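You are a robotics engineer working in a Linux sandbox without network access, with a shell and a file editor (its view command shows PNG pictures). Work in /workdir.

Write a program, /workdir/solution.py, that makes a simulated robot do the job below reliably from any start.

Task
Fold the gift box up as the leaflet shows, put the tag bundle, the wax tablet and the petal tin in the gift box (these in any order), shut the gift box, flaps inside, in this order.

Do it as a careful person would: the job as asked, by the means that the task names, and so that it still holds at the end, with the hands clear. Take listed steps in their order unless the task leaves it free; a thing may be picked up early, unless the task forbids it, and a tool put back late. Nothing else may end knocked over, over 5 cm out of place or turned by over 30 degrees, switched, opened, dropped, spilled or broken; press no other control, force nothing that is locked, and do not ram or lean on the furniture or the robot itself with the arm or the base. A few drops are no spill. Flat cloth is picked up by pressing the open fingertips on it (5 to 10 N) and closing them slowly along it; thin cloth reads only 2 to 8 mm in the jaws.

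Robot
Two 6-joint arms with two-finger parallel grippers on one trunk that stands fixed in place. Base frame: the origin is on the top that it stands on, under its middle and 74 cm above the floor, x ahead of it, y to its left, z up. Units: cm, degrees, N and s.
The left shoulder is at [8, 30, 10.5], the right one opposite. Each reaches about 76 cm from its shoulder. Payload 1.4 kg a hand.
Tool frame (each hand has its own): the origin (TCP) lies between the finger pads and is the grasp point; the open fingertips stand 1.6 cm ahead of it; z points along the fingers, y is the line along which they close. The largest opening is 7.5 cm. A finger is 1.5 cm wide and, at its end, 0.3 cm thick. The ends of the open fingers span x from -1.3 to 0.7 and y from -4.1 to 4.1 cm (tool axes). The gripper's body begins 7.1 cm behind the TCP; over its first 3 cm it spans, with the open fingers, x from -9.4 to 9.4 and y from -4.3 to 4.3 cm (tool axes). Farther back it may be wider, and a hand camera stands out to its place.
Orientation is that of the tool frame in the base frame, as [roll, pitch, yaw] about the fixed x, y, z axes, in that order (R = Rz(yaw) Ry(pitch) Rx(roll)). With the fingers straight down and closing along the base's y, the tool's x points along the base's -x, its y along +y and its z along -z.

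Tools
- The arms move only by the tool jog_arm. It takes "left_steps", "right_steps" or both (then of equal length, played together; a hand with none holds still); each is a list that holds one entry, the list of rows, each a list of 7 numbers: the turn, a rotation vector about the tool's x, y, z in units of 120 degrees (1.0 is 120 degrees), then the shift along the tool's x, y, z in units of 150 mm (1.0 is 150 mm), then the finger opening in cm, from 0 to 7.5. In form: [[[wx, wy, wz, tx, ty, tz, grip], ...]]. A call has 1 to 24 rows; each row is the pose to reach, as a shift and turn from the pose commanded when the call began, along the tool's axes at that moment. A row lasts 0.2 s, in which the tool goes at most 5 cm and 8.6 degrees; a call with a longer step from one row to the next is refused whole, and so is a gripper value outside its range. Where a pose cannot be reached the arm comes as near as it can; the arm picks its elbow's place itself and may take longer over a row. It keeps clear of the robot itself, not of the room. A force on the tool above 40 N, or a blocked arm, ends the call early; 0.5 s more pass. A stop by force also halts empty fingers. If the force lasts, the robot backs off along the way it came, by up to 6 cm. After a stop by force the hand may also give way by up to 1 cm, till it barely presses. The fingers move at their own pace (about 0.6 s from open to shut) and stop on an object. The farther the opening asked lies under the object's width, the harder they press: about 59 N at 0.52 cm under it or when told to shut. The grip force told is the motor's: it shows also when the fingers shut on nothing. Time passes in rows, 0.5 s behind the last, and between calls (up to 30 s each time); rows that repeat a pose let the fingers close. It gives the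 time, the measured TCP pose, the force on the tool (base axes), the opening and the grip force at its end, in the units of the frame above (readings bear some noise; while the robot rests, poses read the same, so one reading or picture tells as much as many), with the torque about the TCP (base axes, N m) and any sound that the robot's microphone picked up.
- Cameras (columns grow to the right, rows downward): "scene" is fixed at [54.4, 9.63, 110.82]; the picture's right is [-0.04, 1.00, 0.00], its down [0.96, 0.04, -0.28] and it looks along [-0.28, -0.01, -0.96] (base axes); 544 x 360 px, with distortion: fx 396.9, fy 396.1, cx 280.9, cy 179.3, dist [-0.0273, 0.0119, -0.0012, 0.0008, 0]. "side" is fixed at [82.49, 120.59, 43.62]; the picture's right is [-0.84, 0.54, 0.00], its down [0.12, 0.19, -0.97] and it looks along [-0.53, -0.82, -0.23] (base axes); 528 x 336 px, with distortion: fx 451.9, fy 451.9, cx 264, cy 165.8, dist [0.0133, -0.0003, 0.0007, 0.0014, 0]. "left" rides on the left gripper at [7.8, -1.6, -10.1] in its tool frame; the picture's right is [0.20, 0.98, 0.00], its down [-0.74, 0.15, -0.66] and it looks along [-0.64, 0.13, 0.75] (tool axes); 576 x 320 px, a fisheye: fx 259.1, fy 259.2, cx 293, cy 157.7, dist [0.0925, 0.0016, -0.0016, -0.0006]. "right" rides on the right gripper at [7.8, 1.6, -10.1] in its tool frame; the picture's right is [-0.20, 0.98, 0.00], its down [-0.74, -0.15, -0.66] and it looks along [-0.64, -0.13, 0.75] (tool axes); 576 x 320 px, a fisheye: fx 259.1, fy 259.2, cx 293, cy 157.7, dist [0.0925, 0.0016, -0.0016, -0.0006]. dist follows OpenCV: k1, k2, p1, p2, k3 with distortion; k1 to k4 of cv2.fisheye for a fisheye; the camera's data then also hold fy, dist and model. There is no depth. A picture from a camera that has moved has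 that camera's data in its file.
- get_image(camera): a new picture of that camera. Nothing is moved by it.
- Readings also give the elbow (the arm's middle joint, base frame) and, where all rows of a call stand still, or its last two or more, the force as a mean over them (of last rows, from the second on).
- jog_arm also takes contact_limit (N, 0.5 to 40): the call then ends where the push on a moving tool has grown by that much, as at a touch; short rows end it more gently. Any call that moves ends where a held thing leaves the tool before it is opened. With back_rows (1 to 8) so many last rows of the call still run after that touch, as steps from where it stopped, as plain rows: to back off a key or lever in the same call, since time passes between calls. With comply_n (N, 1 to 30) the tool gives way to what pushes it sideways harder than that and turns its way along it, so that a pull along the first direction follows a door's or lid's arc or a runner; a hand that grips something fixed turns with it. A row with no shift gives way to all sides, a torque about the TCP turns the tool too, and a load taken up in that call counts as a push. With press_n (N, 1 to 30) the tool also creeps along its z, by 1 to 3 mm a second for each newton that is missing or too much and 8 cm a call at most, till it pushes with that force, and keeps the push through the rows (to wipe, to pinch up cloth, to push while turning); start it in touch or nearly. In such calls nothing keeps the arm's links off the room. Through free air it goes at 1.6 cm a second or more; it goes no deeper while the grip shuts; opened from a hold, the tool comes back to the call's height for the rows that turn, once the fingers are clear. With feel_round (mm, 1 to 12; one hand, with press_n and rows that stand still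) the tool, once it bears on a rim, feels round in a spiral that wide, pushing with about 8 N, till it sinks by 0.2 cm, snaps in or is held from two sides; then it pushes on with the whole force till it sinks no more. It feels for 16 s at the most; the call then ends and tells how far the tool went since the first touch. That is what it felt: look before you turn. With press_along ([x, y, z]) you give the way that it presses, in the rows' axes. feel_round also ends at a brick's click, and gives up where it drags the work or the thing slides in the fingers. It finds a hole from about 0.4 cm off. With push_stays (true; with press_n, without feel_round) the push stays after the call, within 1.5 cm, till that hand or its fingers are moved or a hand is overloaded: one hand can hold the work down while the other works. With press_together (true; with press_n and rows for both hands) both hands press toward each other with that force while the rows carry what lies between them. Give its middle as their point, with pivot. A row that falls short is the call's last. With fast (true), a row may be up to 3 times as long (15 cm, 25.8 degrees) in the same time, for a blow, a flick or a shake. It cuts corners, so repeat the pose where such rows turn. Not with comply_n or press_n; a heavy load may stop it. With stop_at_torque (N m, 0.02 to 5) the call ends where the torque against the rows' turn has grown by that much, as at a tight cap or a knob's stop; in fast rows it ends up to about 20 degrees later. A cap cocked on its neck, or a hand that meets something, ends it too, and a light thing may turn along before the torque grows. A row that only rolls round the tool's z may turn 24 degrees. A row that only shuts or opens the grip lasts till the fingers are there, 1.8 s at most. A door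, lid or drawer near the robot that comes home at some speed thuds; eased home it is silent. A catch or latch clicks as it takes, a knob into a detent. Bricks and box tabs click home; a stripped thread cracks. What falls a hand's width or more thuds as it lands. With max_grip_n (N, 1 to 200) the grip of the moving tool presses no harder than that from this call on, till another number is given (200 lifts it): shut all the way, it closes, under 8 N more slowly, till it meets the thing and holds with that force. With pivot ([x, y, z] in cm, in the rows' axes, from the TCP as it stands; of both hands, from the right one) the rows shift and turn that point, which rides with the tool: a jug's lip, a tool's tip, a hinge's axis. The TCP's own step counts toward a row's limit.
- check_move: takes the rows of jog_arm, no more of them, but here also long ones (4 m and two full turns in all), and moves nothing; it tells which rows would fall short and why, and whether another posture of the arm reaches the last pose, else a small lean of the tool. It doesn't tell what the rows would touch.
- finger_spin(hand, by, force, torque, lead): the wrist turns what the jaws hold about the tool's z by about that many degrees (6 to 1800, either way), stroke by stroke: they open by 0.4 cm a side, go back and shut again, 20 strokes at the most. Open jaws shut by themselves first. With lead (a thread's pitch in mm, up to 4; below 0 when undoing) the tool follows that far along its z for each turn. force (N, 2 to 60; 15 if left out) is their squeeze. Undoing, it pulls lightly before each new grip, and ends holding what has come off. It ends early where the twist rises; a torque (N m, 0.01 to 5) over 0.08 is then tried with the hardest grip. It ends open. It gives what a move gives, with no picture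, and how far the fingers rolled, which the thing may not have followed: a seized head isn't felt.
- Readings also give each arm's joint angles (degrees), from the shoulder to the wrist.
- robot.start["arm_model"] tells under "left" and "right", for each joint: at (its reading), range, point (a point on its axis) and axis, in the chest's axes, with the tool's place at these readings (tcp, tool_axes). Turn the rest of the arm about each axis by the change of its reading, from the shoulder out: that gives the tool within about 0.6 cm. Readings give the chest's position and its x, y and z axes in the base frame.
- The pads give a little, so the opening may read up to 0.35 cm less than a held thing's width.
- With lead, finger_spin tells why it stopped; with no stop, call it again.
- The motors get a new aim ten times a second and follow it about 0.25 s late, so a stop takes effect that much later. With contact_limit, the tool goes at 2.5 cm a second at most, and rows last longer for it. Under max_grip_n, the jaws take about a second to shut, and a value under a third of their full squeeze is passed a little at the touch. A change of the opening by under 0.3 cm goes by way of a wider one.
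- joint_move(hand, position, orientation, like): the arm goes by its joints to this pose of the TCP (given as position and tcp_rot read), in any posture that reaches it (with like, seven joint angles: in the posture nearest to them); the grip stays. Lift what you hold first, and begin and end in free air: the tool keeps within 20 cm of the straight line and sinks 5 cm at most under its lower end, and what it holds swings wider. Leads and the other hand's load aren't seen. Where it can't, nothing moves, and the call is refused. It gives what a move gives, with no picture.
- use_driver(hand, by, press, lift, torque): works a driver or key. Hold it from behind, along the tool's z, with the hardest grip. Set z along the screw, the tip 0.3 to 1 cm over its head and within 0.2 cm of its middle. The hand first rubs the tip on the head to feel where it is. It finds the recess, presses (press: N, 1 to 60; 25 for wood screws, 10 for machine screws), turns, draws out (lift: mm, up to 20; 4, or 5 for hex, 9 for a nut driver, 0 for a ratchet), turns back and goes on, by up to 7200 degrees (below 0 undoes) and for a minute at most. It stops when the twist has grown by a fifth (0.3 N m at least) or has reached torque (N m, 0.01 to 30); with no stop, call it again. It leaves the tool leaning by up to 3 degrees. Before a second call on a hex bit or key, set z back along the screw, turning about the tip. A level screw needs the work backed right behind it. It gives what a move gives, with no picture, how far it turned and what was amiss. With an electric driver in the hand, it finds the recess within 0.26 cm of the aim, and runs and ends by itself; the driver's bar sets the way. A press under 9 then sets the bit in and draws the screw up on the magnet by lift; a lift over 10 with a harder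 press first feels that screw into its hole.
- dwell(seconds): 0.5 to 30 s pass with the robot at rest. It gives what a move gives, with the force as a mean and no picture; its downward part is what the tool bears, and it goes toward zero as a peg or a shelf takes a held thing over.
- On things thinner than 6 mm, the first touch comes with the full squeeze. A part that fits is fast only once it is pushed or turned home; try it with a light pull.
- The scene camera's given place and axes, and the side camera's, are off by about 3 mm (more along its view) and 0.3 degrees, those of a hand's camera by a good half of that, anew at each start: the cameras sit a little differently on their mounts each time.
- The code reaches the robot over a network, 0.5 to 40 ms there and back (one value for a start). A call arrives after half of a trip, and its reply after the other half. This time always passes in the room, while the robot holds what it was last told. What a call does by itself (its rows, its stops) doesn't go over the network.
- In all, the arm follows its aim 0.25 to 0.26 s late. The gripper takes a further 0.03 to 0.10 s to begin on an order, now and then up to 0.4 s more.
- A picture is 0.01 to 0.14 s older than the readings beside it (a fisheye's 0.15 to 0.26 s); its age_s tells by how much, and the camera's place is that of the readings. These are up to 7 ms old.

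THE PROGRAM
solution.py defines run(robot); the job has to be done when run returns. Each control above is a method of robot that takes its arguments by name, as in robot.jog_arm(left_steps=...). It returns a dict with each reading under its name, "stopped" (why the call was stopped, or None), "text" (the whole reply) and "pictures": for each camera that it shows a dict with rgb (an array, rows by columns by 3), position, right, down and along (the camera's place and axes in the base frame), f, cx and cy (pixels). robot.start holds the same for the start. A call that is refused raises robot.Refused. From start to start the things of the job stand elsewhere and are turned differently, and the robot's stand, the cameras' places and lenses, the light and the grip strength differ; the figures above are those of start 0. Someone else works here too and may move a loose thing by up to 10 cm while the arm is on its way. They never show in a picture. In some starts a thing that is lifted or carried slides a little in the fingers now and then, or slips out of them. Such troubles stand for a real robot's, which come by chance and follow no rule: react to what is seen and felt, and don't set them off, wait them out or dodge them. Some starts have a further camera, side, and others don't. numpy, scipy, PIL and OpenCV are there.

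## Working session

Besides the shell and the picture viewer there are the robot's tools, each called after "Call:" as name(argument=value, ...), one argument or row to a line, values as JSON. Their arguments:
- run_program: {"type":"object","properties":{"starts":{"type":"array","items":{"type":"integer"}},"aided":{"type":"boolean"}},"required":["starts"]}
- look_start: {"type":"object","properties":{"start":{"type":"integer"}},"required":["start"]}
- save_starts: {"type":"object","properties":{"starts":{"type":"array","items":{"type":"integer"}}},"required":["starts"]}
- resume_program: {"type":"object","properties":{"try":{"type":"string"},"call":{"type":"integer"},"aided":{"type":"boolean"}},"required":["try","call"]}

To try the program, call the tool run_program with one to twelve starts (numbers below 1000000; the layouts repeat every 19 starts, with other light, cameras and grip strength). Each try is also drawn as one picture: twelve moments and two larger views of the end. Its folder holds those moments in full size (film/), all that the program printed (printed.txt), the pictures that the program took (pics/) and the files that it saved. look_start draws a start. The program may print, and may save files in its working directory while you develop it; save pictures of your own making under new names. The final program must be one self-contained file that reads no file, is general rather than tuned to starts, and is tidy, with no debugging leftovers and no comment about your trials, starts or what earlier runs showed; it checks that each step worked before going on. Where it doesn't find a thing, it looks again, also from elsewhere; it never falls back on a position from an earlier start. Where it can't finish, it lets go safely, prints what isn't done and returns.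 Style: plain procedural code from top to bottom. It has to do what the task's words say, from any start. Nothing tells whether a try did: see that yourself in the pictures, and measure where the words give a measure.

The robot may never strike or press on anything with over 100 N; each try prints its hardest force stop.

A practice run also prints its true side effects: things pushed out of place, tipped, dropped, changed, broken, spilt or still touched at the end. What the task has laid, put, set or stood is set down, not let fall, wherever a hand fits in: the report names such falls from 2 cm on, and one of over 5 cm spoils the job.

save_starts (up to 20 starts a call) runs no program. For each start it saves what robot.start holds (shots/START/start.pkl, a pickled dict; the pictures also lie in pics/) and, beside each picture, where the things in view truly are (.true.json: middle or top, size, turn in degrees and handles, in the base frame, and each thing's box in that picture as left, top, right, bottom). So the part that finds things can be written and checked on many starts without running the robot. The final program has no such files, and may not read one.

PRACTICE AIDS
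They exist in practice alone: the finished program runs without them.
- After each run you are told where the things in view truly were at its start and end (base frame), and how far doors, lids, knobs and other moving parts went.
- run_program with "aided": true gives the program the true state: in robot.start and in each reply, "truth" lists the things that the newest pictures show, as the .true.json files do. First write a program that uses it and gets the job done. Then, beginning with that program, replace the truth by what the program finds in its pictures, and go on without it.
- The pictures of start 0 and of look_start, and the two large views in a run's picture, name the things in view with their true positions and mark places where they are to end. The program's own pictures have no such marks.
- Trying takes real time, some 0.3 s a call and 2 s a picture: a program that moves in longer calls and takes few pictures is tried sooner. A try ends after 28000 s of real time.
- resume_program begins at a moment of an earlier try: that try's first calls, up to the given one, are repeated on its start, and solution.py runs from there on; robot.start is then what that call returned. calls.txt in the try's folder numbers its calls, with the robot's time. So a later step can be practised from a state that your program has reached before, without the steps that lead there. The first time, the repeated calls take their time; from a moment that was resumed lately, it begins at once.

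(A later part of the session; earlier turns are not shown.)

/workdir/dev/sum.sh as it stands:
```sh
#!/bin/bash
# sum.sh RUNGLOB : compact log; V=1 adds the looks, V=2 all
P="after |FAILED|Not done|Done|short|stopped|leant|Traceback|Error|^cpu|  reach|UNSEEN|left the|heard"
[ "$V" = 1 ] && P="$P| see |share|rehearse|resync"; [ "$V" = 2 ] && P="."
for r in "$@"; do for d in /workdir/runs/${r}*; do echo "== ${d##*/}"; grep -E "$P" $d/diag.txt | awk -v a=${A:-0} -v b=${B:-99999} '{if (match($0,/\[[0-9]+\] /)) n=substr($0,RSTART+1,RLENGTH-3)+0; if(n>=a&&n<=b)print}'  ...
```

```bash
cd /workdir; cat src/g_job.py
```

```text
# ---------------------------------------------------------------- steps
# A step has the ways to make it, notes what it is expected to bring about, and tells whether it is made.

SLOTS = {"tag bundle": [(-0.2, 5.0, 0), (0.7, 4.6, 0)], "wax tablet": [(-0.2, -5.5, 0), (1.2, -5.3, 0)], "petal tin": [(-0.2, -0.5, 90)]}


def folding(label, result, least, ways, *arguments, handy=2.8):
    """A fold is made once the angles named in its expected result add up to `least`."""
    return {"label": label, "ways": lambda: ways(*arguments), "loose": list(result), "handy": handy,
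            "expect": lambda: WORLD.update(folds={**WORLD["folds"], **result}),
            "made": lambda: sum(WORLD["folds"][name] for name in result) >= least}


def shifting(goal):
    ways = ways_to_carry if is_tray() else ways_to_drag
    return {"label": "move the box within reach", "ways": lambda: ways(goal), "expect": lambda: move_box(goal), "loose": ["box"],
            "made": lambda: is_near(WORLD["box"], {"pose": goal}), "handy": 3.0}


def putting(name, label, goals, made, means):
    def expect():
        WORLD["things"] = {**WORLD["things"], **{name: goal for _, goal in goals()[:1]}}

    return {"label": label, "ways": lambda: (way for ways in means for way in ways(name, goals())), "expect": expect, "loose": [name],
            "made": made, "handy": 3.0}


def packing(name):
    def is_packed():
        x, y, _ = apply(inverse(WORLD["box"]) @ WORLD["things"][name], filling(name)[:, :3]).T
        return -5.5 < x.min() and x.max() < 4.5 and np.abs(y).max() < 8

    def slots():
        return [(0.3 * k, WORLD["box"] @ shifted(CARD * UP) @ on_table(*slot)) for k, slot in enumerate(SLOTS[name]) if stands_safely()]

    return putting(name, "put the %s in" % name, slots, is_packed, [ways_to_put])


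def parking(name, ground):
    return putting(name, "move the %s aside" % name, lambda: free_spots(name, ground, 5),
                   lambda: is_inside(name) or cdist(ground, footprint(name)).min() > 2.4, [ways_to_put, ways_to_slide])


def fetching(name):
    return putting(name, "get the %s into the open" % name, lambda: free_spots(name, swept_ground(WORLD["box"]), max(0, cramp(WORLD["things"][name]) - 2)),
                   lambda: True, [ways_to_put, ways_to_slide])


TRAY = [folding("raise a side", {("side", s): 83}, 68, ways_to_raise_side, s) for s in (1, -1)] \
    + [dict(folding("turn an ear in", {(ear, s): 81}, least, ways_to_turn_ear, (ear, s)), loose=[("side", s), (ear, s)])
       for s in (1, -1) for ear, least in (("front ear", 66), ("back ear", 76))] \
    + [folding("raise the front wall", {"front": 52, "top": 1}, 38, ways_to_raise_front),
       folding("crease the front wall's top", {"top": 47, "inner": 6}, 36, ways_to_crease_top),
       dict(folding("lock the inner wall", {"front": 89, "top": 78, "inner": 101}, 0, ways_to_roll_wall),
            made=lambda: is_tray() and WORLD["clicks"] > 1)]
BACK = [folding("raise the back wall", {"back": 48, "lid": 0}, 30, ways_to_raise_back)]
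LID = [folding("turn a wing in", {("wing", s): 84}, 74, ways_to_turn_wing, s) for s in (1, -1)] \
    + [folding("turn the flap in", {"flap": 70}, 48, ways_to_turn_flap)]
SHUT = [folding("shut the lid", {"back": 87, "lid": 93}, 169, ways_to_shut, handy=1.5)]


def set_bounds():
    """The room behind, right and left that is known to be free: what the robot and the things take up, and sides where the floor is seen."""
    balls = np.vstack([arm_balls(hand, ARM[hand]["home"], WIDE) + [0, 0, 0, 1.5] for hand in HANDS]
                      + [[*ARM[hand]["points"][0], 9] for hand in HANDS] + [[*T[:3, 3], 13.5] for T in WORLD["things"].values()] + [[0, 0, 0, 7]])
    ahead, aside, _ = apply(inverse(WORLD["table"]), balls[:, :3]).T
    WORLD["bounds"] = ((ahead - balls[:, 3]).min(), (aside - balls[:, 3]).min() - 50 * WORLD["open"][-1],
                       (aside + balls[:, 3]).max() + 50 * WORLD["open"][1])


def footprint(name, spot=None):
    return apply(WORLD["things"][name] if spot is None else spot, filling(name)[:, :3])[:, :2]


def cramp(spot):
    """How many cm nearer to the mast, an arm's foot or a wall, and farther back, a spot is than a hand would like."""
    place, aside, (_, right, left) = spot[:2, 3], (inverse(WORLD["table"]) @ spot)[1, 3], WORLD["bounds"]
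    near = max(0, 17 - np.linalg.norm(place + [2, 0]), *(21 - np.linalg.norm(place - ARM[hand]["points"][0][:2]) for hand in HANDS))
    return near + max(0, right + 13 - aside, aside + 13 - left) + max(0, 8 - place[0], abs(place[1]) - 24 - place[0]) / 3


def free_spots(name, ground, most):
    """The best few spots for a thing, with their costs: surely on the table, clear of that ground and of the other things, and cramped so much at most."""
    start, spots = WORLD["things"][name], []
    known = apply(inverse(WORLD["table"]), [0 * UP, *(T[:3, 3] for T in WORLD["things"].values()), *(ARM[hand]["points"][0] for hand in HANDS)])
    taken = np.vstack([ground] + [footprint(other) for other in THINGS if other != name])
    for way, azimuth in itertools.product((3.5, 6, 9, 13, 18, 25, 35, 50), range(0, 360, 15)):
        spot = shifted(way * heading(azimuth)) @ start
        (ahead, aside, _), clearance = apply(inverse(WORLD["table"]), spot[:3, 3]), cdist(taken, footprint(name, spot)).min()
        if known[:, 0].min() < ahead < -5.5 and known[:, 1].min() - 2.5 < aside < known[:, 1].max() + 2.5 and clearance > 3.5 and cramp(spot) <= most:
            spots.append((way / 40 + cramp(spot) / 4 + 4 / min(clearance, 12) - 0.4, spot))
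    spots.sort(key=lambda spot: spot[0])
    return [spot for k, spot in enumerate(spots) if all(np.linalg.norm(spot[1] - other) > 2 for _, other in spots[:k])][:8]


def stands_at_edge():
    """Poses of the blank with its front over the table's edge, the handiest first."""
    middle = apply(inverse(WORLD["table"]), [20, 0, 0])[1]
    return [WORLD["table"] @ shifted([-2, middle + aside, 0]) for aside in (0, 1.5, -1.5, 4, -4, 7, -7, 11, -11)]


def stands_on_table():
    """Poses of the tray on the table that it can be taken to without touching the mast, the handiest first."""
    points = np.vstack(list(box_points(np.eye(4), WORLD["folds"]).values()))
    wide = 1 if WORLD["open"][1] or not WORLD["open"][-1] else -1
    handy = [(23, -9, -90), (22, -11, -103), (21, -8, -90), (23, -4, -82), (22, -3, -120), (22, -5, -65), (19, -9, -105), (22, 4, -60)]
    others = list(itertools.product((20, 25), (-7, 0, 7), (0, -40, -85, -120)))
    for s, (x, y, yaw) in [(s, stand) for stands in (handy, others) for s in (wide, -wide) for stand in stands]:
        box = on_table(x, y * s, yaw * s)
        beyond = apply(inverse(WORLD["table"]) @ box, GRIDS["floor"])[:, 0].max()
        if beyond < 2 and min(gap(carried(T, np.c_[points, 0 * points[:, 0]]), MAST) for T in on_the_way(box, 6)[1:]) > 0.5:
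            yield box


def plan(step):
    return cheapest(choose(options) for options in step["ways"]())


def swept_ground(goal):
    """The points of the table that the box passes low over on its way to a goal."""
    points = np.vstack(list(box_points(np.eye(4), WORLD["folds"]).values()))
    return np.vstack([apply(box, points[points[:, 2] < 4])[:, :2] for box in on_the_way(goal, 8)])


def clearing(goal):
    """The steps that move aside what lies in the box's way to a goal."""
    return [step for step in (parking(name, swept_ground(goal)) for name in THINGS) if not step["made"]()]


def state():
    return {key: WORLD[key] for key in ("box", "folds", "things")}


def rehearse(given, steps):
    """The costs of as many of the steps as could be made in a row, once the given ones are made."""
    real, costs = state(), []
    for step in given:
        step["expect"]()
    for step in steps:
        cost = plan(step)[0]
        if cost >= IMPOSSIBLE:
            break
        costs.append(cost / step["handy"])
        step["expect"]()
    WORLD.update(real)
    return costs


def stand_cost(goal, steps):
    """What the steps would cost with the box standing there: more for things that must give way, and for steps that can't be made."""
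    moves = [] if goal is WORLD["box"] else clearing(goal) + [shifting(goal)]
    costs = rehearse(moves, steps)
    ahead = rehearse([], moves) if costs else []
    if costs: print("   rehearse", goal[:2, 3], "%.0f" % yaw_of(goal), np.round(ahead, 1), np.round(costs, 1))  # DEV
    if not costs or len(ahead) < len(moves):
        return np.inf
    return 1.8 * max(costs + ahead) + 0.6 * np.mean(costs) + 0.8 * len(moves[1:]) + 3 * (1 - len(costs) / len(steps)) ** 0.5


def relocate(stands, steps):
    """Take the box to the stand that suits the steps best, if there is one."""
    cost, goal = cheapest((stand_cost(box, steps), box) for box in itertools.chain([WORLD["box"]], stands()))
    if cost < np.inf and goal is not WORLD["box"]:
        make(clearing(goal))
        attempt(shifting(goal))


# ---------------------------------------------------------------- carrying steps out

def retire():
    """Both hands go to where they wait, the higher one first."""
    done = [reach(hand, rest_stop(hand), np.inf) for hand in sorted(HANDS, key=lambda hand: -aimed(hand)[2, 3])]
    for hand in HANDS:
        ARM[hand]["slack"] = np.zeros(6)
    return all(done)


def views(hand, count):
    """Stops with ample room from which a hand's camera sees the box, in postures as unlike each other as can be."""
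    chance, shape = np.random.default_rng(0), box_shape()
    target = apply(WORLD["box"], [-3, 0, shape[0].maxes[2]])
    R, distances = Rotation.from_quat(chance.normal(size=(9000, 4))).as_matrix(), chance.uniform(20, 38, 9000)
    sights = np.outer(distances, [-0.35, 0, 0.94]) + ARM[hand]["mount"][:3, 3]
    tools = pose(R, target + chance.normal(0, [3, 3, 0], (9000, 3)) - np.einsum("nij,nj->ni", R, sights))
    qs = joints_for(hand, tools)
    good = (room(hand, qs) > 12) & (np.abs(qs[:, 0]) < 80) & (tools[:, 2, 3] > target[2] + 9) & (tools[:, 2, 2] < -0.5)
    options = [(distance / 100, [stop(T, WIDE, shape=shape)]) for distance, T in zip(distances[good], tools[good])]
    stops = [path[0] for cost, path in shortlist(hand, options, 16 * count) if cost < 1.5]
    postures, chosen = np.array([joints_for(hand, point["pose"]) * [1, 1, 1, 1, 1, 0.6] for point in stops]), [0] * bool(stops)
    while len(chosen) < min(count, len(stops)):
        chosen.append(cdist(postures, postures[chosen]).min(1).argmax())
    return [stops[k] for k in sorted(chosen, key=lambda k: postures[k, 5])]


def tour(hand, stops, camera):
    """A camera's pictures with the hand at each of the stops that it can get to."""
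    retire()
    return [look(camera) for point in stops if shortlist(hand, [(0, [dict(point, shape=box_shape())])], 1) and reach(hand, point)]


def look_round(count):
    """Pictures by each hand from so many sides of the box, and of the scene with each arm swung aside and with both at rest."""
    pictures = [picture for hand in HANDS for picture in tour(hand, views(hand, count), hand)]
    pictures += [picture for hand in HANDS for picture in tour(hand, [rest_stop(hand, 70)], "scene")]
    retire()
    return pictures + [look("scene")]


def look_aside():
    """Pictures by each hand of the table beyond its arm, which hides it from the scene's camera."""
    return [picture for hand in HANDS for picture in tour(hand, [rest_stop(hand, 12, (-35, 32, -5, 33, 98))], hand)]


def examine(pictures, loose, other):
    """Take stock from these pictures and the scene's; failing that, look again from elsewhere."""
    return observe(pictures + [look("scene")], loose, other) or observe(look_round(2), loose, other) \
        or observe(look_aside() + look_round(1), loose, other)


def back_out(hand, path):
    """Stop pushing, take what has been lifted back the way it came, let go and draw the fingers back."""
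    poses, width = [aimed(hand)], WORLD["readings"][hand + "_width"]
    grip = min(WIDE, width + 1.5 * (width > ARM[hand]["grip"] + 0.04))
    if "lifts" in path[0] and width > ARM[hand]["grip"] + 0.4:
        reached = np.argmin([np.linalg.norm(point["pose"] - poses[0]) + 0.6 * k for k, point in enumerate(path[2:])])
        poses = [point["pose"] for point in path[reached + 2:1:-1]]
    follow({hand: [stop(T, ARM[hand]["grip"], step=1.0) for T in poses]}, rest=1)
    T = aimed(hand)
    follow({hand: [stop(T, grip)]}, rest=2)
    for way in (-5 * T[:3, 2], 5 * UP, -3 * T[:3, 2], 3 * UP):
        if follow({hand: [stop(shifted(way) @ T, grip, step=1.0), stop(shifted(1.5 * way + 2 * UP) @ T, WIDE, step=1.0)]}):
            break


def shut_lid(paths):
    """Plough the lid over, tuck its flap in till it is seen to be behind the front wall, and only then press the lid home."""
    behind, ahead = paths

    def run_rows(rows):
        return work({behind: lid_path(paths[behind][0]["stance"], rows), ahead: front_path(paths[ahead][0]["stance"], rows)})

    going = work({hand: path[:4 + len(PLOUGHING)] for hand, path in paths.items()})
    for _ in range(3):
        if going and run_rows(TUCKING):
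            WORLD["folds"] = {**WORLD["folds"], "back": 90, "lid": 88, "flap": 88}
            observe([look(ahead), look(behind), look("scene")], ["lid", "flap"], WORLD["folds"])
            if WORLD["folds"]["lid"] > 80 and WORLD["folds"]["flap"] > 75:
                return run_rows(PRESSING)
        going = going and run_rows(LIFTING)
    return False


def perform(paths):
    """Run the working hand's path, while the other waits, holds the box down, or runs its own in step."""
    worker, helper = paths
    if len(paths[helper]) == len(paths[worker]):
        return shut_lid(paths) if "stance" in paths[worker][0] else work(paths)
    if len(paths[helper]) == 1:
        return work({worker: paths[worker]}, max_grip_n=25 if "thing" in paths[worker][0] else 200)
    return follow({helper: paths[helper]}) and work({worker: paths[worker]}, max_grip_n=200) and follow({helper: paths[helper][-2::-1]})


def shun(paths):
    """Note that these paths have failed."""
    for hand, path in paths.items():
        ARM[hand]["failed"] = [*ARM[hand]["failed"], inverse(WORLD["box"]) @ path[0]["pose"]]


def approach(step, limit):
    """Bring the hands to a step and look again from there, till its plan begins where they are. Gives that plan, if one costs less than the limit."""
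    seen = False
    for _ in range(5):
        cost, paths = plan(step)
        if _ != 1: show(step["label"], cost, paths)  # DEV
        if cost >= limit:
            break
        if seen and all(is_near(aimed(hand), path[0]) for hand, path in paths.items()):
            return paths
        seen = retire() and all(reach(hand, paths[hand][0]) for hand in reversed(paths))
        if not seen:
            shun(paths)
        pictures = [look(hand) for hand in paths if len(paths[hand]) > 1]
        seen = examine(pictures, [name for name in step["loose"] if name in THINGS], WORLD["folds"]) and seen
        for picture in pictures:
            ARM[picture["camera"]]["slack"] = picture["slack"]
    retire()
    return None


def attempt(step, limit=IMPOSSIBLE):
    """Run a step and look at what came of it. False if there is no way to do it, or its outcome isn't made out."""
    paths = approach(step, limit)
    if not paths:
        return False
    before, busy = state(), [hand for hand in paths if len(paths[hand]) > 1]
    WORLD["clicks"] *= is_tray()
    performed, other = perform(paths), before["folds"]
    step["expect"]()
    if not performed:
        print("   FAILED")  # DEV
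        other = WORLD["folds"]
        WORLD.update(before)
        for hand in busy:
            back_out(hand, paths[hand])
    pictures = [look(hand) for hand in busy]
    retire()
    seen = examine(pictures, step["loose"], other)
    tell("after " + step["label"], full=True)  # DEV
    shun(paths)
    if step["made"]():
        for hand in HANDS:
            ARM[hand]["failed"] = []
    if not seen:
        raise Unfinished("could not see what came of trying to " + step["label"])
    return True


def get_at(steps, stands):
    """Attempt the first of the steps. Where that isn't handy, its thing is first slid into the open, or the box moved."""
    names, limit = [name for name in THINGS if name in steps[0]["loose"]], steps[0]["handy"]
    for more in range(3):
        fetches = [fetching(name) for name in names if more or cramp(WORLD["things"][name]) > 3.5]
        if attempt(steps[0], limit + more) or any(map(attempt, fetches)) and attempt(steps[0], limit + more):
            return True
        relocate(stands, fetches * (more == 1) + steps)
    return attempt(steps[0])


def make(steps, stands=list):
    """Make the steps in their order, each till it is seen to be made."""
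    tries = [0] * len(steps)
    while due := [k for k, step in enumerate(steps) if not step["made"]()]:
        step, tries[due[0]] = steps[due[0]], tries[due[0]] + 1
        if tries[due[0]] > 4 or not get_at([steps[k] for k in due], stands):
            raise Unfinished("could not " + step["label"])


# ---------------------------------------------------------------- the job

def calibrate():
    """Look at the flat blank from all round, to learn where the hands truly are. Gives the pictures once they all agree."""
    for _ in range(3):
        pictures = look_round(6)
        search_box(pictures[-1:], range(-180, 180, 15))
        fit_calibration(pictures)
        print("cal", len(pictures), np.array([outline_share([picture]) for picture in pictures]), ARM["left"]["errors"][:9], ARM["right"]["errors"][:9])  # DEV
        cameras = [picture["camera"] for picture in pictures]
        if min(map(cameras.count, HANDS)) > 2 and all(outline_share([picture]) > 0.5 for picture in pictures):
            return pictures
        for hand in HANDS:
            set_errors(hand, np.zeros(15))
    raise Unfinished("could not make out the flat gift box")


def survey(robot):
    """Find the blank, the table's edge and the things."""
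    WORLD.update(robot=robot, readings=dict(robot.start), slip=np.zeros(6), box=np.eye(4), folds=dict.fromkeys(FOLDS, 0.0), things={}, clicks=0)
    for hand in HANDS:
        set_up_arm(hand, robot.start)
    scene = develop(robot.start["pictures"]["scene"], "scene")
    search_box([scene], range(-180, 180, 15))
    WORLD["table"], WORLD["open"] = find_table(scene)
    set_bounds()
    pictures = calibrate()
    for name in THINGS:
        if not (find_thing(pictures[::-1], name, 65) or find_thing(look_aside() + look_round(1), name, 65)):
            raise Unfinished("could not find the " + name)
    checked(pictures, list(THINGS), dict(WORLD), WORLD["folds"], True)  # DEV
    set_bounds()


def pack():
    """Put the oblong things in, the handier first, or failing that the other, and the tin between them. Gives those steps."""
    oblong = sorted(("tag bundle", "wax tablet"), key=lambda name: cramp(WORLD["things"][name]))
    steps = [packing(name) for name in (*oblong, "petal tin")]
    try:
        make(steps, stands_on_table)
    except Unfinished:
        make([steps[1], steps[0], steps[2]], stands_on_table)
    return steps


def run(robot):
    try:
        survey(robot)
        make(TRAY, stands_at_edge)
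        make(BACK, stands_on_table)
        make(LID, stands_on_table)
        make(pack() + LID + SHUT, stands_on_table)
        print("Done: the gift box is folded, packed and shut.")
    except Unfinished as reason:
        print("Not done: %s." % reason)
```

```bash
cd /workdir; pkill -f fdry; cat /tmp/f3.txt | awk '{print $1,$2,$3,$4,$5,$6,$7}' | column -c 200; cat src/f_fold.py
```

```text
# ---------------------------------------------------------------- ways to fold
# Each of the ways_to_... yields alternatives: for the working hand and then the other, a list of (cost, path) options.

FRONT_WALL = ["inner", "top", "front", ("front ear", 1), ("front ear", -1)]


def at_box(R, place, grip=0.0, push=(0, 0, 0), step=2.0, point=TIP, **more):
    """A stop given in the box's frame."""
    return stop(WORLD["box"] @ placed(R, place, point), grip, WORLD["box"][:3, :3] @ push, step, **more)


def beside(point, shift, grip=None, **more):
    """A stop without push, shifted along the box's axes from another."""
    T = shifted(WORLD["box"][:3, :3] @ shift) @ point["pose"]
    return stop(T, point["grip"] if grip is None else grip, **more)


def nearest_first(place):
    """The hands in the order of their distance from a place."""
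    return sorted(HANDS, key=lambda hand: np.linalg.norm((place - ARM[hand]["points"][0])[:2]))


def across(s, lean, pitch=0.0):
    """The fingers down and closing along the box's x, the camera toward side s, leaning to that side and pitched forward."""
    return turn([0, 1, 0], pitch) @ facing(heading(-90 * s, 90 - lean), heading(90 * s))


def leanings(hand, place, dips=(75, 62, 50)):
    """Orientations in the box's frame round the one that comes naturally to a hand at that place."""
    away = np.asarray(place, float)[:2] - apply(inverse(WORLD["box"]), ARM[hand]["points"][0])[:2]
    azimuth = np.degrees(np.arctan2(away[1], away[0]))
    return [facing(heading(azimuth + swerve, dip), heading(azimuth + swerve, dip + 90)) @ turn(UP, roll)
            for dip in dips for swerve in (-80, -40, 0, 40, 80) for roll in (-110, -80, -45, 0, 45, 80, 110)]


def rest_stop(hand, swung=0, posture=(-15, 0, -5, 0, 0)):
    """Where a hand waits, raised and swung inward by so many degrees."""
    return stop(true_pose(hand, ARM[hand]["home"] + [swung, *posture]), ARM[hand]["grip"])


def resting(hand):
    return [(0, [rest_stop(hand)]), (0.4, [rest_stop(hand, -20)])]


def overhang(place):
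    """How far a place on the box lies beyond the table's edge."""
    return apply(inverse(WORLD["table"]) @ WORLD["box"], [*place, 0])[0]


def stands_safely():
    return max(map(overhang, PANELS["floor"][3])) < 3.5


def holding(hand, places, folds):
    """Options for pressing the card on the table with the shut fingertips while the box goes through folds."""
    flat = ["floor", "back", "lid"] if WORLD["folds"]["back"] < 10 else ["floor"]
    now, later = box_shape(touched=flat), swept(folds, flat)
    for place in places:
        if overhang(place) < -0.8:
            for R in leanings(hand, place):
                yield 0.0, [at_box(R, [*place, 7], shape=now), at_box(R, [*place, CARD + 0.1], step=1.0, shape=now),
                            at_box(R, [*place, CARD], push=-22 * UP, shape=later)]


def stages(*folds):
    """The box's folds in small steps through the given changes."""
    marks = list(itertools.accumulate(folds, lambda done, more: {**done, **more}, initial=WORLD["folds"]))[1:]
    steps = marks[:1]
    for a, b in zip(marks, marks[1:]):
        count = 1 + int(sum(abs(b[name] - a[name]) for name in b) / 21)
        steps += [{name: a[name] * (1 - t) + b[name] * t for name in b} for t in np.linspace(0, 1, count + 1)[1:]]
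    return steps


def on_the_way(goal, count):
    """Poses of the box from where it stands to a goal."""
    return [WORLD["box"] @ nudge(between(WORLD["box"], goal) * t) for t in np.linspace(0, 1, count + 1)]


def ways_to_drag(goal):
    """Both hands press on the flat blank and slide it; they go a little farther, since the fingertips creep on it."""
    options = {hand: [] for hand in HANDS}
    shape = box_shape(touched=[name for name, T in panel_poses(WORLD["folds"]).items() if T[2, 2] > 0.98])
    for hand, (x, y) in itertools.product(HANDS, ((-1, 7.5), (-4.5, 7.5), (-2, 3.5), (-15, 7.5))):
        place = [x, y * SIDE[hand], CARD]
        tips = [apply(box, place) for box in on_the_way(goal, 3)]
        tips[-1] += 0.05 * (tips[-1] - tips[0])
        push = 4 * unit(tips[-1] - tips[0]) - 10 * UP
        for R in leanings(hand, place, (85, 74, 62)):
            poses = [placed(WORLD["box"][:3, :3] @ R, tip, TIP) for tip in tips]
            path = [stop(poses[0], 0, step=1.0, shape=shape), stop(poses[0], 0, push * UP, rest=0)]
            path += [stop(T, 0, push, 0.7, insist=np.array([6, 6, 0])) for T in poses[1:] + 3 * poses[-1:]]
            path += [stop(poses[-1], 0, push * UP), stop(poses[-1], 0)]
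            cost = (7.5 - y - x) / 12 + 6 * (1 + R[2, 2]) + max(0, -R[2, 0])
            options[hand].append((cost, [beside(path[0], 5 * UP), *path, beside(path[-1], 5 * UP)]))
    yield options


def ways_to_raise_side(s):
    """A fingertip goes under the side where it overhangs the table, and bends it up and well over."""
    folds = stages({}, {("side", s): 140})
    arc = [(FLANK + 3.2 * heading(angle)[0], CARD / 2 + 3.2 * heading(angle)[1], inward, down, 0.5) for angle, inward, down in
           ((0, 0, -1), (30, 1, -2), (60, 2, -1.5), (90, 3, 0), (115, 3, 1.5), (135, 3, 4), (142, 5, 7), (110, 0, 0), (80, 0, 0))]
    way = [(15, 6, 0, 0, 2), (15, 1.6, 0, 0, 1.5), (15, -2.8, 0, 0, 1.5), (12.3, -2.8, 0, 0, 1), *arc, (11.5, 3.3, 0, 0, 1), (11.5, 7, 0, 0, 2)]
    for hand in (NEAR[s], NEAR[-s]) if overhang((3.0, 14 * s)) > 0 else ():
        options = []
        for swerve, dip in itertools.product((-40, -20, 0, 20, 40), (35, 45, 52)):
            R = facing(heading((swerve - 90) * s, dip), heading(180))
            path = [at_box(R, [4.4 + min(z, 0) * R[0, 2] / R[2, 2], y * s, z], 0, [0, -inward * s, -down], step) for y, z, inward, down, step in way]
            for point in path[4:9]:
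                point.update(insist=4)
            path[10].update(rest=1, wait=30)
            options.append((abs(swerve) / 40 + abs(dip - 45) / 25, path))
        yield {hand: options, OTHER[hand]: holding(OTHER[hand], [(-1, -4 * s), (-4, -4 * s)], folds)}


def twisting(name, marks, grips, seconds):
    """Options for gripping a panel and carrying it through the folds of `marks`, holding the last but one for some seconds.
    A grip is a cost, a place on the flat blank and the fingers' heading there."""
    folds, peak = stages(*marks), len(stages(*marks[:-1])) - 1
    poses = [WORLD["box"] @ panel_poses(each)[name] for each in folds]
    shapes = [box_shape(each, [name]) for each in folds]
    options, back, card = [], shifted([0, 0, -4.5]), (0.08, 0.6)
    now, shape = WORLD["box"] @ panel_poses(WORLD["folds"])[name], box_shape()
    for (cost, place, azimuth), flip in itertools.product(grips, (90, -90)):
        grip = placed(facing(heading(azimuth), heading(azimuth + flip)), [*place, CARD / 2], TIP)
        held = [stop(T @ grip, 0.0, step=1.0, shape=shape) for T, shape in zip(poses, shapes)]
        entry = placed(held[0]["pose"][:3, :3], apply(now @ grip, TIP), TIP)
        before = [stop(entry @ back, 4.0, shape=shape), stop(entry, 4.0, step=1.0, shape=shape, rest=1)]
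        after = [dict(held[-1], grip=2.0, rest=1), dict(held[-1], pose=held[-1]["pose"] @ back, grip=2.0)]
        held[0].update(rest=2, width=card)
        held[peak].update(rest=2, width=card, wait=seconds)
        held[-1].update(rest=0)
        options.append((cost, before + held + after))
    return options


def ways_to_turn_ear(name):
    """A hand grips the ear from above and turns it well past square; it may lean the side inward meanwhile."""
    s, end = name[1], 1 if name[0] == "front ear" else -1
    for lean, first, hand in itertools.product((0, 16), (0, 22), (NEAR[s], NEAR[-s])):
        marks = [{name: max(first, WORLD["folds"][name]), ("side", s): WORLD["folds"]["side", s] + lean}, {name: 140}, {name: 82}]
        grips = [((2 * lean + first + abs(slant)) / 100, (end * x, 11.2 * s), slant - 90 * s) for x in (8.5, 9.1) for slant in range(-45, 46, 15)]
        places = [(x, y * SIDE[hand]) for x, y in ((0, -5.5), (-3, -5.5), (-9, -5.5), (-15, -5.5), (-19, 0))]
        yield {hand: twisting(name, marks, grips, 15), OTHER[hand]: holding(OTHER[hand], places, stages(*marks))}


def ways_to_raise_front():
    """A finger slips under the overhanging front from the side and swings it upright."""
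    folds = stages({}, {"front": 92})
    for hand in nearest_first(WORLD["box"][:3, 3]) if overhang((FRONT, 0)) > 0 else ():
        s, options, knuckle = SIDE[hand], [], np.array([0, 0, -1.6])
        for swerve, dip in itertools.product((0, 15, -15, 30), (30, 40)):
            R = facing(heading((swerve - 90) * s, dip), heading(180))
            path = []
            for angle, y, force in ((-5, 13.5, 0), (-5, 8.75, 0), (0, 8.75, 0), (15, 8.75, 1), (30, 8.75, 2), (45, 8.75, 2), (60, 8.75, 2),
                                    (75, 8.75, 2), (86, 8.75, 2), (94, 8.75, 2), (60, 8.75, 0), (30, 8.75, 0), (30, 13.5, 0)):
                T = panel_poses({"front": angle})["front"]
                under = apply(T, [13.3, y * s, -np.interp(angle, [0, 45, 90], [1.7, 1.4, 0.6])])
                path.append(at_box(R, under, 0, force * T[:3, 2], 0.8 if path else 2, knuckle, **({"insist": 5} if force else {})))
            path[9].update(wait=10)
            above = at_box(R, [13.3, 13.5 * s, 8], point=knuckle)
            options.append((abs(swerve) / 60, [above, *path, above]))
        yield {hand: options, OTHER[hand]: holding(OTHER[hand], [(0.3, -4 * s), (-0.7, -4 * s)], folds)}


def ways_to_crease_top():
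    """A hand grips the inner wall from above and tips it over. It pushes inward and down, so that the lower of the two creases gives."""
    for total, front in ((85, 68), (80, 65), (75, 60)):
        marks = [{"front": 86, "top": 2, "inner": 2}, {"front": 92, "top": 40, "inner": 10},
                 {"front": front, "top": total - 10, "inner": 10}, {"front": 58, "top": total / 2, "inner": 3}]
        folds, count = stages(*marks), len(stages(*marks[:-1]))
        out = apply(panel_poses(WORLD["folds"])["inner"], [15.5, 0, 0])[0] - apply(panel_poses(folds[0])["inner"], [12.6, 0, 0])[0] - 1.3
        for hand in HANDS:
            s, options = SIDE[hand], []
            grips = [(abs(slant) / 100 + (85 - total) / 20, (12.6, y * s), 180 + slant * s) for slant in (-15, 0, 15, 30, 45) for y in (2, 5)]
            for cost, path in twisting("inner", marks, grips, 20):
                for point, fold in zip(path[2:], folds[:count]):
                    push = [np.interp(fold["front"], [75, 88], [0.5, 6]), 0, np.interp(fold["top"], [2, 30], [2, 6])]
                    point.update(push=-WORLD["box"][:3, :3] @ push, insist=2)
                entry = [beside(path[2], [out, 0, up], 6.0, step=1.0, shape=path[2]["shape"]) for up in (4.5, 0)]
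                options.append((cost, [*entry, stop(path[2]["pose"], 2.0, -3 * WORLD["box"][:3, 0], 1.0, rest=1), *path[2:]]))
            yield {hand: options, OTHER[hand]: holding(OTHER[hand], [(-3, -4 * s), (-1, -4 * s), (-2, -6 * s)], folds)}


def ways_to_roll_wall():
    """One fingertip draws the inner wall over and down; the jaws then pinch both walls, and slide down them to push the tabs home.
    Unless these click, the jaws slide down again, then more firmly, and at last press on the wall's top."""
    folds = stages({}, {"front": 90, "top": 70}, {"top": 90, "inner": 90})
    shape = box_shape(touched=FRONT_WALL)
    top, inner = WORLD["folds"]["top"], WORLD["folds"]["inner"]
    spots = [apply(panel_poses({"front": front, "top": top + more, "inner": inner})["inner"], [13.8, 0, 0])[::2]
             for front, more in ((WORLD["folds"]["front"], 0), (62, 3), (80, 8), (90, 20))]
    way = [(spots[0][0] + 1.2, 10, 5, 0, 0), (*spots[0] + [1.2, 0.2], 5, 0, 0), (*spots[1], 5, 1, 0), (*spots[2], 5, 2, 0), (*spots[3], 5, 3, 2),
           (2.6, min(4.9, spots[3][1]), 5, 2, 6)]
    if top + inner > 100:
        x, _, z = apply(panel_poses(WORLD["folds"])["front"], [9.6, 0, 0])
        way = [(x - 4.8, 10, WIDE, 0, 0), (x - 4.8, max(z, 1), WIDE, 0, 0), (1.5, 2.8, 7, 2, 0), (-0.4, 3.4, 7, 4, 0), (0.2, 3.9, 6.4, 4, 0)]
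    way += [(2.7, 3.8, 4.6, 0, 8), (3.0, 2.8, 3.7, 0, 9), (3.6, 1.9, 3.0, 0, 9), (4.2, 1.4, 2.3, 0, 6), (4.7, 1.1, 1.7, 0, 3)]
    pinch = [(5.9, 1.2, 0.2, 0), (5.5, 1.2, 0.2, 0), (6.3, 1.2, 0.2, 0), (5.9, 1.2, 0.87, 0), (5.9, 0.7, 0.87, 12),
             (6.1, 0.5, 0.87, 18), (5.9, 0.6, 0.87, 0)]
    again = [(4.7, 1.1, 3.6, 0), (5.6, 1.1, 1.8, 0), *pinch, (5.9, 1, 1.5, 0), (5.9, 2.4, 1.5, -4), (5.9, 2.2, 0.78, 0), (5.9, 1.6, 0.78, 13),
             (5.9, 1, 0.78, 20), (6.1, 0.6, 0.78, 22), (5.7, 0.6, 0.78, 22), (5.9, 0.8, 0.78, 0)]
    atop = [(5.9, 6, 0.3, 0), (5.9, 4.6, 0.3, 0), (5.9, 4.5, 0.3, 11)]
    for hand in nearest_first(WORLD["box"][:3, 3]):
        s, options = SIDE[hand], []
        for lean, y in itertools.product((0, 12, 24, 36), (0, 2)):
            R = across(s, lean)
            path = [at_box(R, [x, y * s, z], grip, [-back, 0, -down], 0.8, TIP - R[0] * grip / 2, shape=shape) for x, z, grip, back, down in way]
            for k, point in enumerate(path[3:]):
                point.update(insist=np.array([1, 1, 6]) if k in (2, 3) else 6)
            path += [at_box(R, [x, y * s, z], grip, -down * UP, rest=1, width=(0.6, 2.2)) for x, z, grip, down in pinch]
            path += [at_box(R, [x, y * s, z], grip, -down * UP, rest=1, unless=2) for x, z, grip, down in again]
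            path += [at_box(R, [5.9, y * s, 1.3], 3.0, rest=1, shape=shape), at_box(R, [5.9, y * s, 7], 3.0, rest=0)]
            path += [at_box(R, [x, y * s, z], grip, -down * UP, rest=1, unless=2) for x, z, grip, down in atop]
            options.append((lean / 100 + y / 10, path + [at_box(R, [5.9, y * s, 9], 3.0)]))
        yield {hand: options, OTHER[hand]: holding(OTHER[hand], [(-3, -2 * s), (-3, -5 * s), (-1.5, -5 * s)], folds)}


def handling(motions):
    """Options for gripping the double front wall and taking the tray through a motion: a cost, and poses with a downward push."""
    shape = box_shape(touched=FRONT_WALL)
    for (cost, motion), s, lean, y in itertools.product(motions, (1, -1), (0, 15, 30, 45), (0, 4)):
        grip = placed(across(s, lean), [5.9, y * s, 2.3], TIP)
        held = [stop(box @ grip, 0.3, -down * UP, 1.2) for box, down in motion]
        for point in (held[0], held[-1]):
            point.update(rest=2, width=(0.6, 1.5))
        before = [beside(held[0], 6 * UP, 3.0, shape=shape, lifts=True), beside(held[0], 0 * UP, 2.2, step=1.0, rest=1, shape=shape)]
        yield cost + lean / 100 + y / 10, before + held + [beside(held[-1], 0 * UP, 2.8, rest=2), beside(held[-1], 6 * UP, 2.8, step=1.2)]


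def ways_to_carry(goal):
    boxes = on_the_way(goal, 4)
    motion = [(box, 0) for box in [boxes[0], *(shifted(0.4 * UP) @ box for box in boxes), goal]]
    for hand in nearest_first(apply(goal, [FRONT, 0, 0])):
        yield {hand: handling([(0, motion)]), OTHER[hand]: resting(OTHER[hand])}


def ways_to_raise_back():
    """The tray is tipped over on its back wall, which the table holds flat, and comes back far enough ahead for the rising lid to clear the mast."""
    motions, clear = [], np.clip(32 + inverse(WORLD["box"])[0, 3], 0, 3.5) * np.repeat([0, 1, 0], [6, 4, 1])
    for top, ahead in itertools.product((90, 80, 70), (0, 3, 6)):
        angles = top * np.array([0, 0.15, 0.35, 0.55, 0.8, 1, 0.8, 0.55, 0.35, 0.15, 0])
        motion = [(WORLD["box"] @ shifted([x, 0, 0]) @ about([-FRONT, 0, CARD / 2], [0, -1, 0], angle), down)
                  for x, angle, down in zip(np.maximum(ahead * angles / 90, clear), angles, (0, 6, 10, 10, 10, 10, 1, 0, 0, 0, 0))]
        motions.append(((90 - top) / 12 + ahead / 10, motion))
    for hand in HANDS:
        options = list(handling(motions))
        for _, path in options:
            path[7].update(rest=1, wait=30)
        yield {hand: options, OTHER[hand]: resting(OTHER[hand])}


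def floor_places(y):
    return [(3, y), (0.5, y), (-2.5, y)]


def ways_to_turn_wing(s):
    """A hand grips the wing from the flap's end and turns it as far as it goes."""
    name = ("wing", s)
    for hand in nearest_first(apply(WORLD["box"], [-18, 10 * s, 0])):
        options = []
        for first in (20, 32):
            marks = [{name: max(first, WORLD["folds"][name])}, {name: 143}, {name: 88}]
            options += twisting(name, marks, [(first / 100, (-18, 10.9 * s), -slant * s) for slant in (8, 15, 21, 26)], 30)
        yield {hand: options, OTHER[hand]: holding(OTHER[hand], floor_places(-3 * s), stages(*marks))}


def ways_to_turn_flap():
    """A hand grips the flap by its edge and turns it over while it lowers the lid."""
    back, lid = WORLD["folds"]["back"], WORLD["folds"]["lid"]
    for share, hand in itertools.product((0.75, 0.5, 0.25), nearest_first(apply(WORLD["box"], [-18, 0, 0]))):
        marks = [{"flap": max(20, WORLD["folds"]["flap"])}, {"flap": 126, "back": back * share, "lid": lid * share},
                 {"flap": 72, "back": back * 0.9, "lid": lid}]
        grips = [(abs(slant) / 100 + abs(y) / 20 + 1.5 - 2 * share, (-23.2, y), slant) for slant in range(-45, 46, 15) for y in (-4, 0, 4)]
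        yield {hand: twisting("flap", marks, grips, 8), OTHER[hand]: holding(OTHER[hand], floor_places(3) + floor_places(-3), stages(*marks))}


# Shutting, row by row. The hand on the lid: the back wall's and the lid's angle, its opening, its push ahead and down.
# The hand in front: its place ahead and up, its push back and down. Last, what is done at that stop.
PLOUGHING = [(50, 0, 0, 0.5, 0, 6.6, 2.7, 0.5, 0, {"rest": 0}),
             (65, 1, 0, 1, 1, 6.6, 2.7, 1, 0, {"insist": 2}),
             (78, 2, 0.8, 2, 1.5, 6.6, 2.7, 1.5, 0, {"insist": 2}),
             (90, 4, 1.6, 3, 2, 6.6, 2.7, 2.5, 0, {"insist": 3}),
             (90, 14, 2.4, 4.5, 2.5, 6.6, 2.7, 4, 0, {"insist": 4}),
             (90, 28, 3.2, 4.5, 3.5, 6.6, 2.7, 4, 0, {"insist": 5}),
             (90, 45, 4.2, 4.5, 4, 6.6, 2.7, 4, 0, {"insist": 5}),
             (90, 55, 5.5, 4.5, 4, 6.6, 2.7, 4, 0, {"insist": 5}),
             (90, 60, 6.8, 4, 4, 6.6, 2.7, 4, 0, {"insist": 5}),
             (90, 60, 6.8, 0.5, 4, 6.6, 2.7, 0, 0, {}),
             (90, 60, 6.6, 0.5, 4, 9, 3.5, 0, 0, {}),
             (90, 60, 6.6, 0.5, 4, 9, 9, 0, 0, {"insist": 3})]
TUCKING = [(90, 60, 6.6, 0.5, 4, 8.5, 6.3, 0, 0, {"insist": 3}),
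           (90, 60, 6.6, 0.5, 4, 6.6, 6.3, 0, 0, {"insist": 3}),
           (90, 60, 6.6, 1.5, 4, 5.4, 6.2, 3, 0, {"insist": 3}),
           (90, 62, 6.6, 3, 5, 4.4, 5.8, 5, 0, {"insist": 3}),
           (90, 68, 6.6, 3, 7, 4.5, 4.8, 5, 1, {"insist": 3}),
           (90, 76, 6.6, 3, 12, 4.6, 4.7, 5, 1, {"insist": 3}),
           (90, 84, 6.6, 3, 17, 4.8, 4.7, 4, 1, {"insist": 3}),
           (90, 88, 6.6, 3, 19, 5.0, 4.8, 3, 0, {"insist": 3}),
           (90, 88, 6.6, 3, 7, 5.0, 4.8, 3, 0, {}),
           (90, 88, 6.6, 0.5, 6, 7.5, 5.5, 0, 0, {}),
           (90, 88, 6.6, 0.5, 5, 9, 9, 0, 0, {"rest": 2})]
LIFTING = [(90, 56, 6.6, 0.5, 0, 9, 9, 0, 0, {"rest": 2})]
PRESSING = [(90, 92, 6.6, 0.5, 12, 9, 9, 0, 0, {"rest": 1, "wait": 30}),
            (90, 92, 6.6, 0, 0, 9, 9, 0, 0, {}),
            (84, 75, 7.5, 0, 0, 9, 9, 0, 0, {})]


def on_lid(stance, back, lid, along, off, grip=0.0, push=(0, 0, 0), **more):
    R = across(*stance, -np.interp(back + lid, [45, 80, 150, 180], [52, 33, 33, 13]))
    spot = apply(panel_poses({"back": back, "lid": lid})["lid"], [-10.55 - along, 0, -off])
    return at_box(R, spot, grip, push, 0.8, TIP + [0, np.sign(R[0, 1]) * (grip / 2 + 0.15), 0], stance=stance, **more)


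def lid_path(stance, rows, bent=0.0):
    """One fingertip ploughs the lid over till the other stands behind the back wall.
    A lid that is soft from being bent is pushed near its crease, so that the back wall rises first."""
    return [on_lid(stance, back, max(lid, min(60, bent + lid / 4)), np.interp(lid, [28, 60], [np.interp(bent, [8, 30], [6, 1.5]), 6]), 0,
                   grip, [ahead, 0, -down], **more) for back, lid, grip, ahead, down, *_, more in rows]


def in_front(stance, x, z, back=0.0, down=0.0):
    return at_box(across(*stance, 22), [x, 0, z], 0, [-back, 0, -down], 1.0, stance=stance)


def front_path(stance, rows):
    return [in_front(stance, *row[5:9]) for row in rows]


def ways_to_shut():
    """One hand brings the lid over, while the other backs the front wall, tucks the flap in and presses the lid home."""
    back, lid = WORLD["folds"]["back"], WORLD["folds"]["lid"]
    rows = [(max(back, first), *row) for first, *row in PLOUGHING] + TUCKING + PRESSING
    behind, ahead = [], []
    for stance in itertools.product((1, -1), (0, 15, 30)):
        path = [on_lid(stance, back, lid, along, off) for along, off in ((13, 3.5), (12, 3.5), (11, 3.3), (8, 1.5))] + lid_path(stance, rows, lid)
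        path[0].update(shape=box_shape())
        behind.append((stance[1] / 40, path))
        ahead.append((stance[1] / 40, [in_front(stance, x, z) for x, z in ((9, 8), (8, 2.7), (6.6, 2.7), (6.6, 2.7))] + front_path(stance, rows)))
    for hand in nearest_first(apply(WORLD["box"], [-18, 0, 0])) if stands_safely() else ():
        yield {hand: behind, OTHER[hand]: ahead}


def ways_to_put(name, goals):
    """A hand grips a thing across its width, carries it round its own base, no higher than it must, and sets it down at one of the goals."""
    start, (length, width, _), shape = WORLD["things"][name], THINGS[name], box_shape(touched=["floor"])
    for hand in nearest_first(start[:3, 3]):
        base, options = complex(*ARM[hand]["points"][0][:2]), []

        def polar(T):
            away = complex(*T[:2, 3]) - base
            return np.array([abs(away), np.angle(away, deg=True), (yaw_of(T) - np.angle(away, deg=True)) % 360])

        for (cost, goal), flip, end, lean in itertools.product(goals, range(0, 360, 180 if length > width else 45), (0, 180), (0, 15, -12, 30, -24, 45)):
            first, last = start @ on_table(0, 0, flip), goal @ on_table(0, 0, end)
            way = [on_table(base.real, base.imag, swung) @ on_table(radius, 0, rolled) for radius, swung, rolled in np.linspace(polar(first), polar(last), 9)]
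            above = [shifted(np.interp(shape[0].query(T[:3, 3] + HEIGHT * UP)[0], [9, 13], [5.3, 2.6]) * UP) @ T for T in way]
            R = facing(heading(180, 90 - lean), heading(0))
            grip = placed(R, [0, 0, 0.4 + 0.6 * abs(R[2, 2]) + 0.8 * abs(R[2, 0])], [-0.25, 0, 1.0])
            tight, gripped = width - 1.2, {"rest": 2, "width": (width - 0.6, width + 0.4)}
            path = [stop(shifted(6 * UP) @ first @ grip, WIDE, thing=name, lifts=True), stop(first @ grip, min(WIDE, width + 2.5), step=1.0, rest=1),
                    dict(stop(first @ grip, tight, **gripped), rest=7), *(stop(T @ grip, tight, load=T) for T in above),
                    stop(shifted(0.8 * UP) @ last @ grip, tight, step=1.0), stop(last @ grip, tight, -2 * UP, 0.4, **gripped),
                    stop(last @ grip, width + 0.5, rest=2), stop(shifted(7 * UP) @ last @ grip, width + 0.5, step=1.0)]
            path[-5].update(gripped)
            options.append((cost + abs(lean) / 50 + np.abs(polar(first) - polar(last))[2] / 600, [dict(point, shape=shape) for point in path]))
        yield {hand: options, OTHER[hand]: resting(OTHER[hand])}


def ways_to_slide(name, goals):
    """The shut fingertips press lightly on a thing's middle, or else on its leading rim, and draw it along the table to one of the goals."""
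    start, shape = WORLD["things"][name], box_shape()
    for hand in nearest_first(start[:3, 3]):
        options = []
        for (cost, goal), share, R in itertools.product(goals, (0, 1), leanings(hand, apply(inverse(WORLD["box"]), start[:3, 3]), (115, 100, 80, 60))):
            way = unit((goal - start)[:3, 3])
            rim = max(apply(start, filling(name)[:, :3] + 0.9 * UP), key=lambda spot: spot @ way - abs(np.cross(spot - start[:3, 3], way)[2]) / 2)
            touch = placed(WORLD["box"][:3, :3] @ R, share * rim + (1 - share) * apply(start, THINGS[name][2] * UP) - 0.4 * way, TIP)
            drawn = [stop(T @ inverse(start) @ touch, 0, 2.5 * way - 7 * UP, 0.7, load=T) for T in np.linspace(start, goal, 4)[1:]]
            path = [stop(touch, 0, step=1.0), stop(touch, 0, -7 * UP, rest=0), *drawn, dict(drawn[-1], push=-7 * UP, rest=1), stop(drawn[-1]["pose"], 0)]
            options.append((cost + share, [dict(point, shape=shape) for point in [beside(path[0], 5 * UP, thing=name), *path, beside(path[-1], 5 * UP)]]))
        yield {hand: options, OTHER[hand]: resting(OTHER[hand])}bash: column: command not found
```

```bash
cd /workdir; dev/sum.sh 059_start50; dev/sum.sh 059_start48
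```

```text
== 059_start50
 [23] right forearm leant on something, up to 48 N; stopped in row 16 (right hand): arm was blocked (forearm on something outside); commande
 [24] right forearm leant on something, up to 23 N
[56] move: box(-.0 .2 .1)
[76] raise a side: box(.1 .1 .1) FE+=-6 BE+=-6 BE-=1 
[98] raise a side: box(.0 .3 .2) FE+=-6 FE-=-1 BE+=-6 BE-=-1 
[118] turn an ear in: box(-.0 .3 .2) FE-=-1 BE+=-6 BE-=-1 BW=-1
[139] turn an ear in: box(-.0 .3 .3) FE-=-1 BE-=-1 BW=-1
[161] turn an ear in: box(.1 .3 -.2) BE-=-1 BW=-1
[179] move: box(-.0 .3 .3) BE-=-1 
[201] turn an ear in: box(.2 .3 .3) 
[222] raise front wall: box(.1 .1 -.6) FW=52 WT=1 IW=1
 [239] stopped in row 2 (right hand): force on tool passed its limit at 40 N (the readings are from stop); commanded pose is now measured on
 FAILED
[251] crease front wall's top: box(.1 .2 .1) BE-=67 S-=79 FW=51 WT=49 IW=1
 [271] heard: click, click
[281] lock inner wall: box(.0 .2 .2) BE-=67
 [287] stopped in row 23 (left hand): force on tool passed its limit at 40 N (the readings are from stop); commanded pose is now measured on
 FAILED
[296] raise back wall: box(-.1 .4 .6) BE-=74 FW=54 WT=52 IW=66 BW=4 W-=1
 [301] stopped in row 3 (left hand): held thing left tool; commanded pose is now measured one
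 [302] heard: thud
 FAILED
[308] see UNSEEN BW,LID .06 BW=11 LID=17 sll(.0 .0 .0) ERR box(-6.46 -11.60 26.9)
[327] see UNSEEN BW,LID .06 BW=11 LID=17 ERR box(-6.46 -11.60 26.9)
[347] see UNSEEN BW,LID .07 BW=11 LID=17 ERR box(-6.46 -11.60 26.9)
[347] raise back wall: box(11.0 7.4 -26.9)
Not done: could not see what came of trying to raise back wall.
cpu 614 calls 347 time 1073
== 059_start48
[56] move petal tin aside: box(-.2 -.1 -.1)
[74] move: box(-.2 -.0 .0)
[94] raise a side: box(-.3 .0 -.4) 
[112] move: box(-.2 .1 -.0) 
[132] raise a side: box(-.2 .1 -.0) 
[152] turn an ear in: box(-.2 .1 .0) 
[173] turn an ear in: box(-.3 .1 .1) 
[193] turn an ear in: box(-.3 .1 .2) 
Not done: could not turn an ear in.
cpu 402 calls 413 time 1450
```

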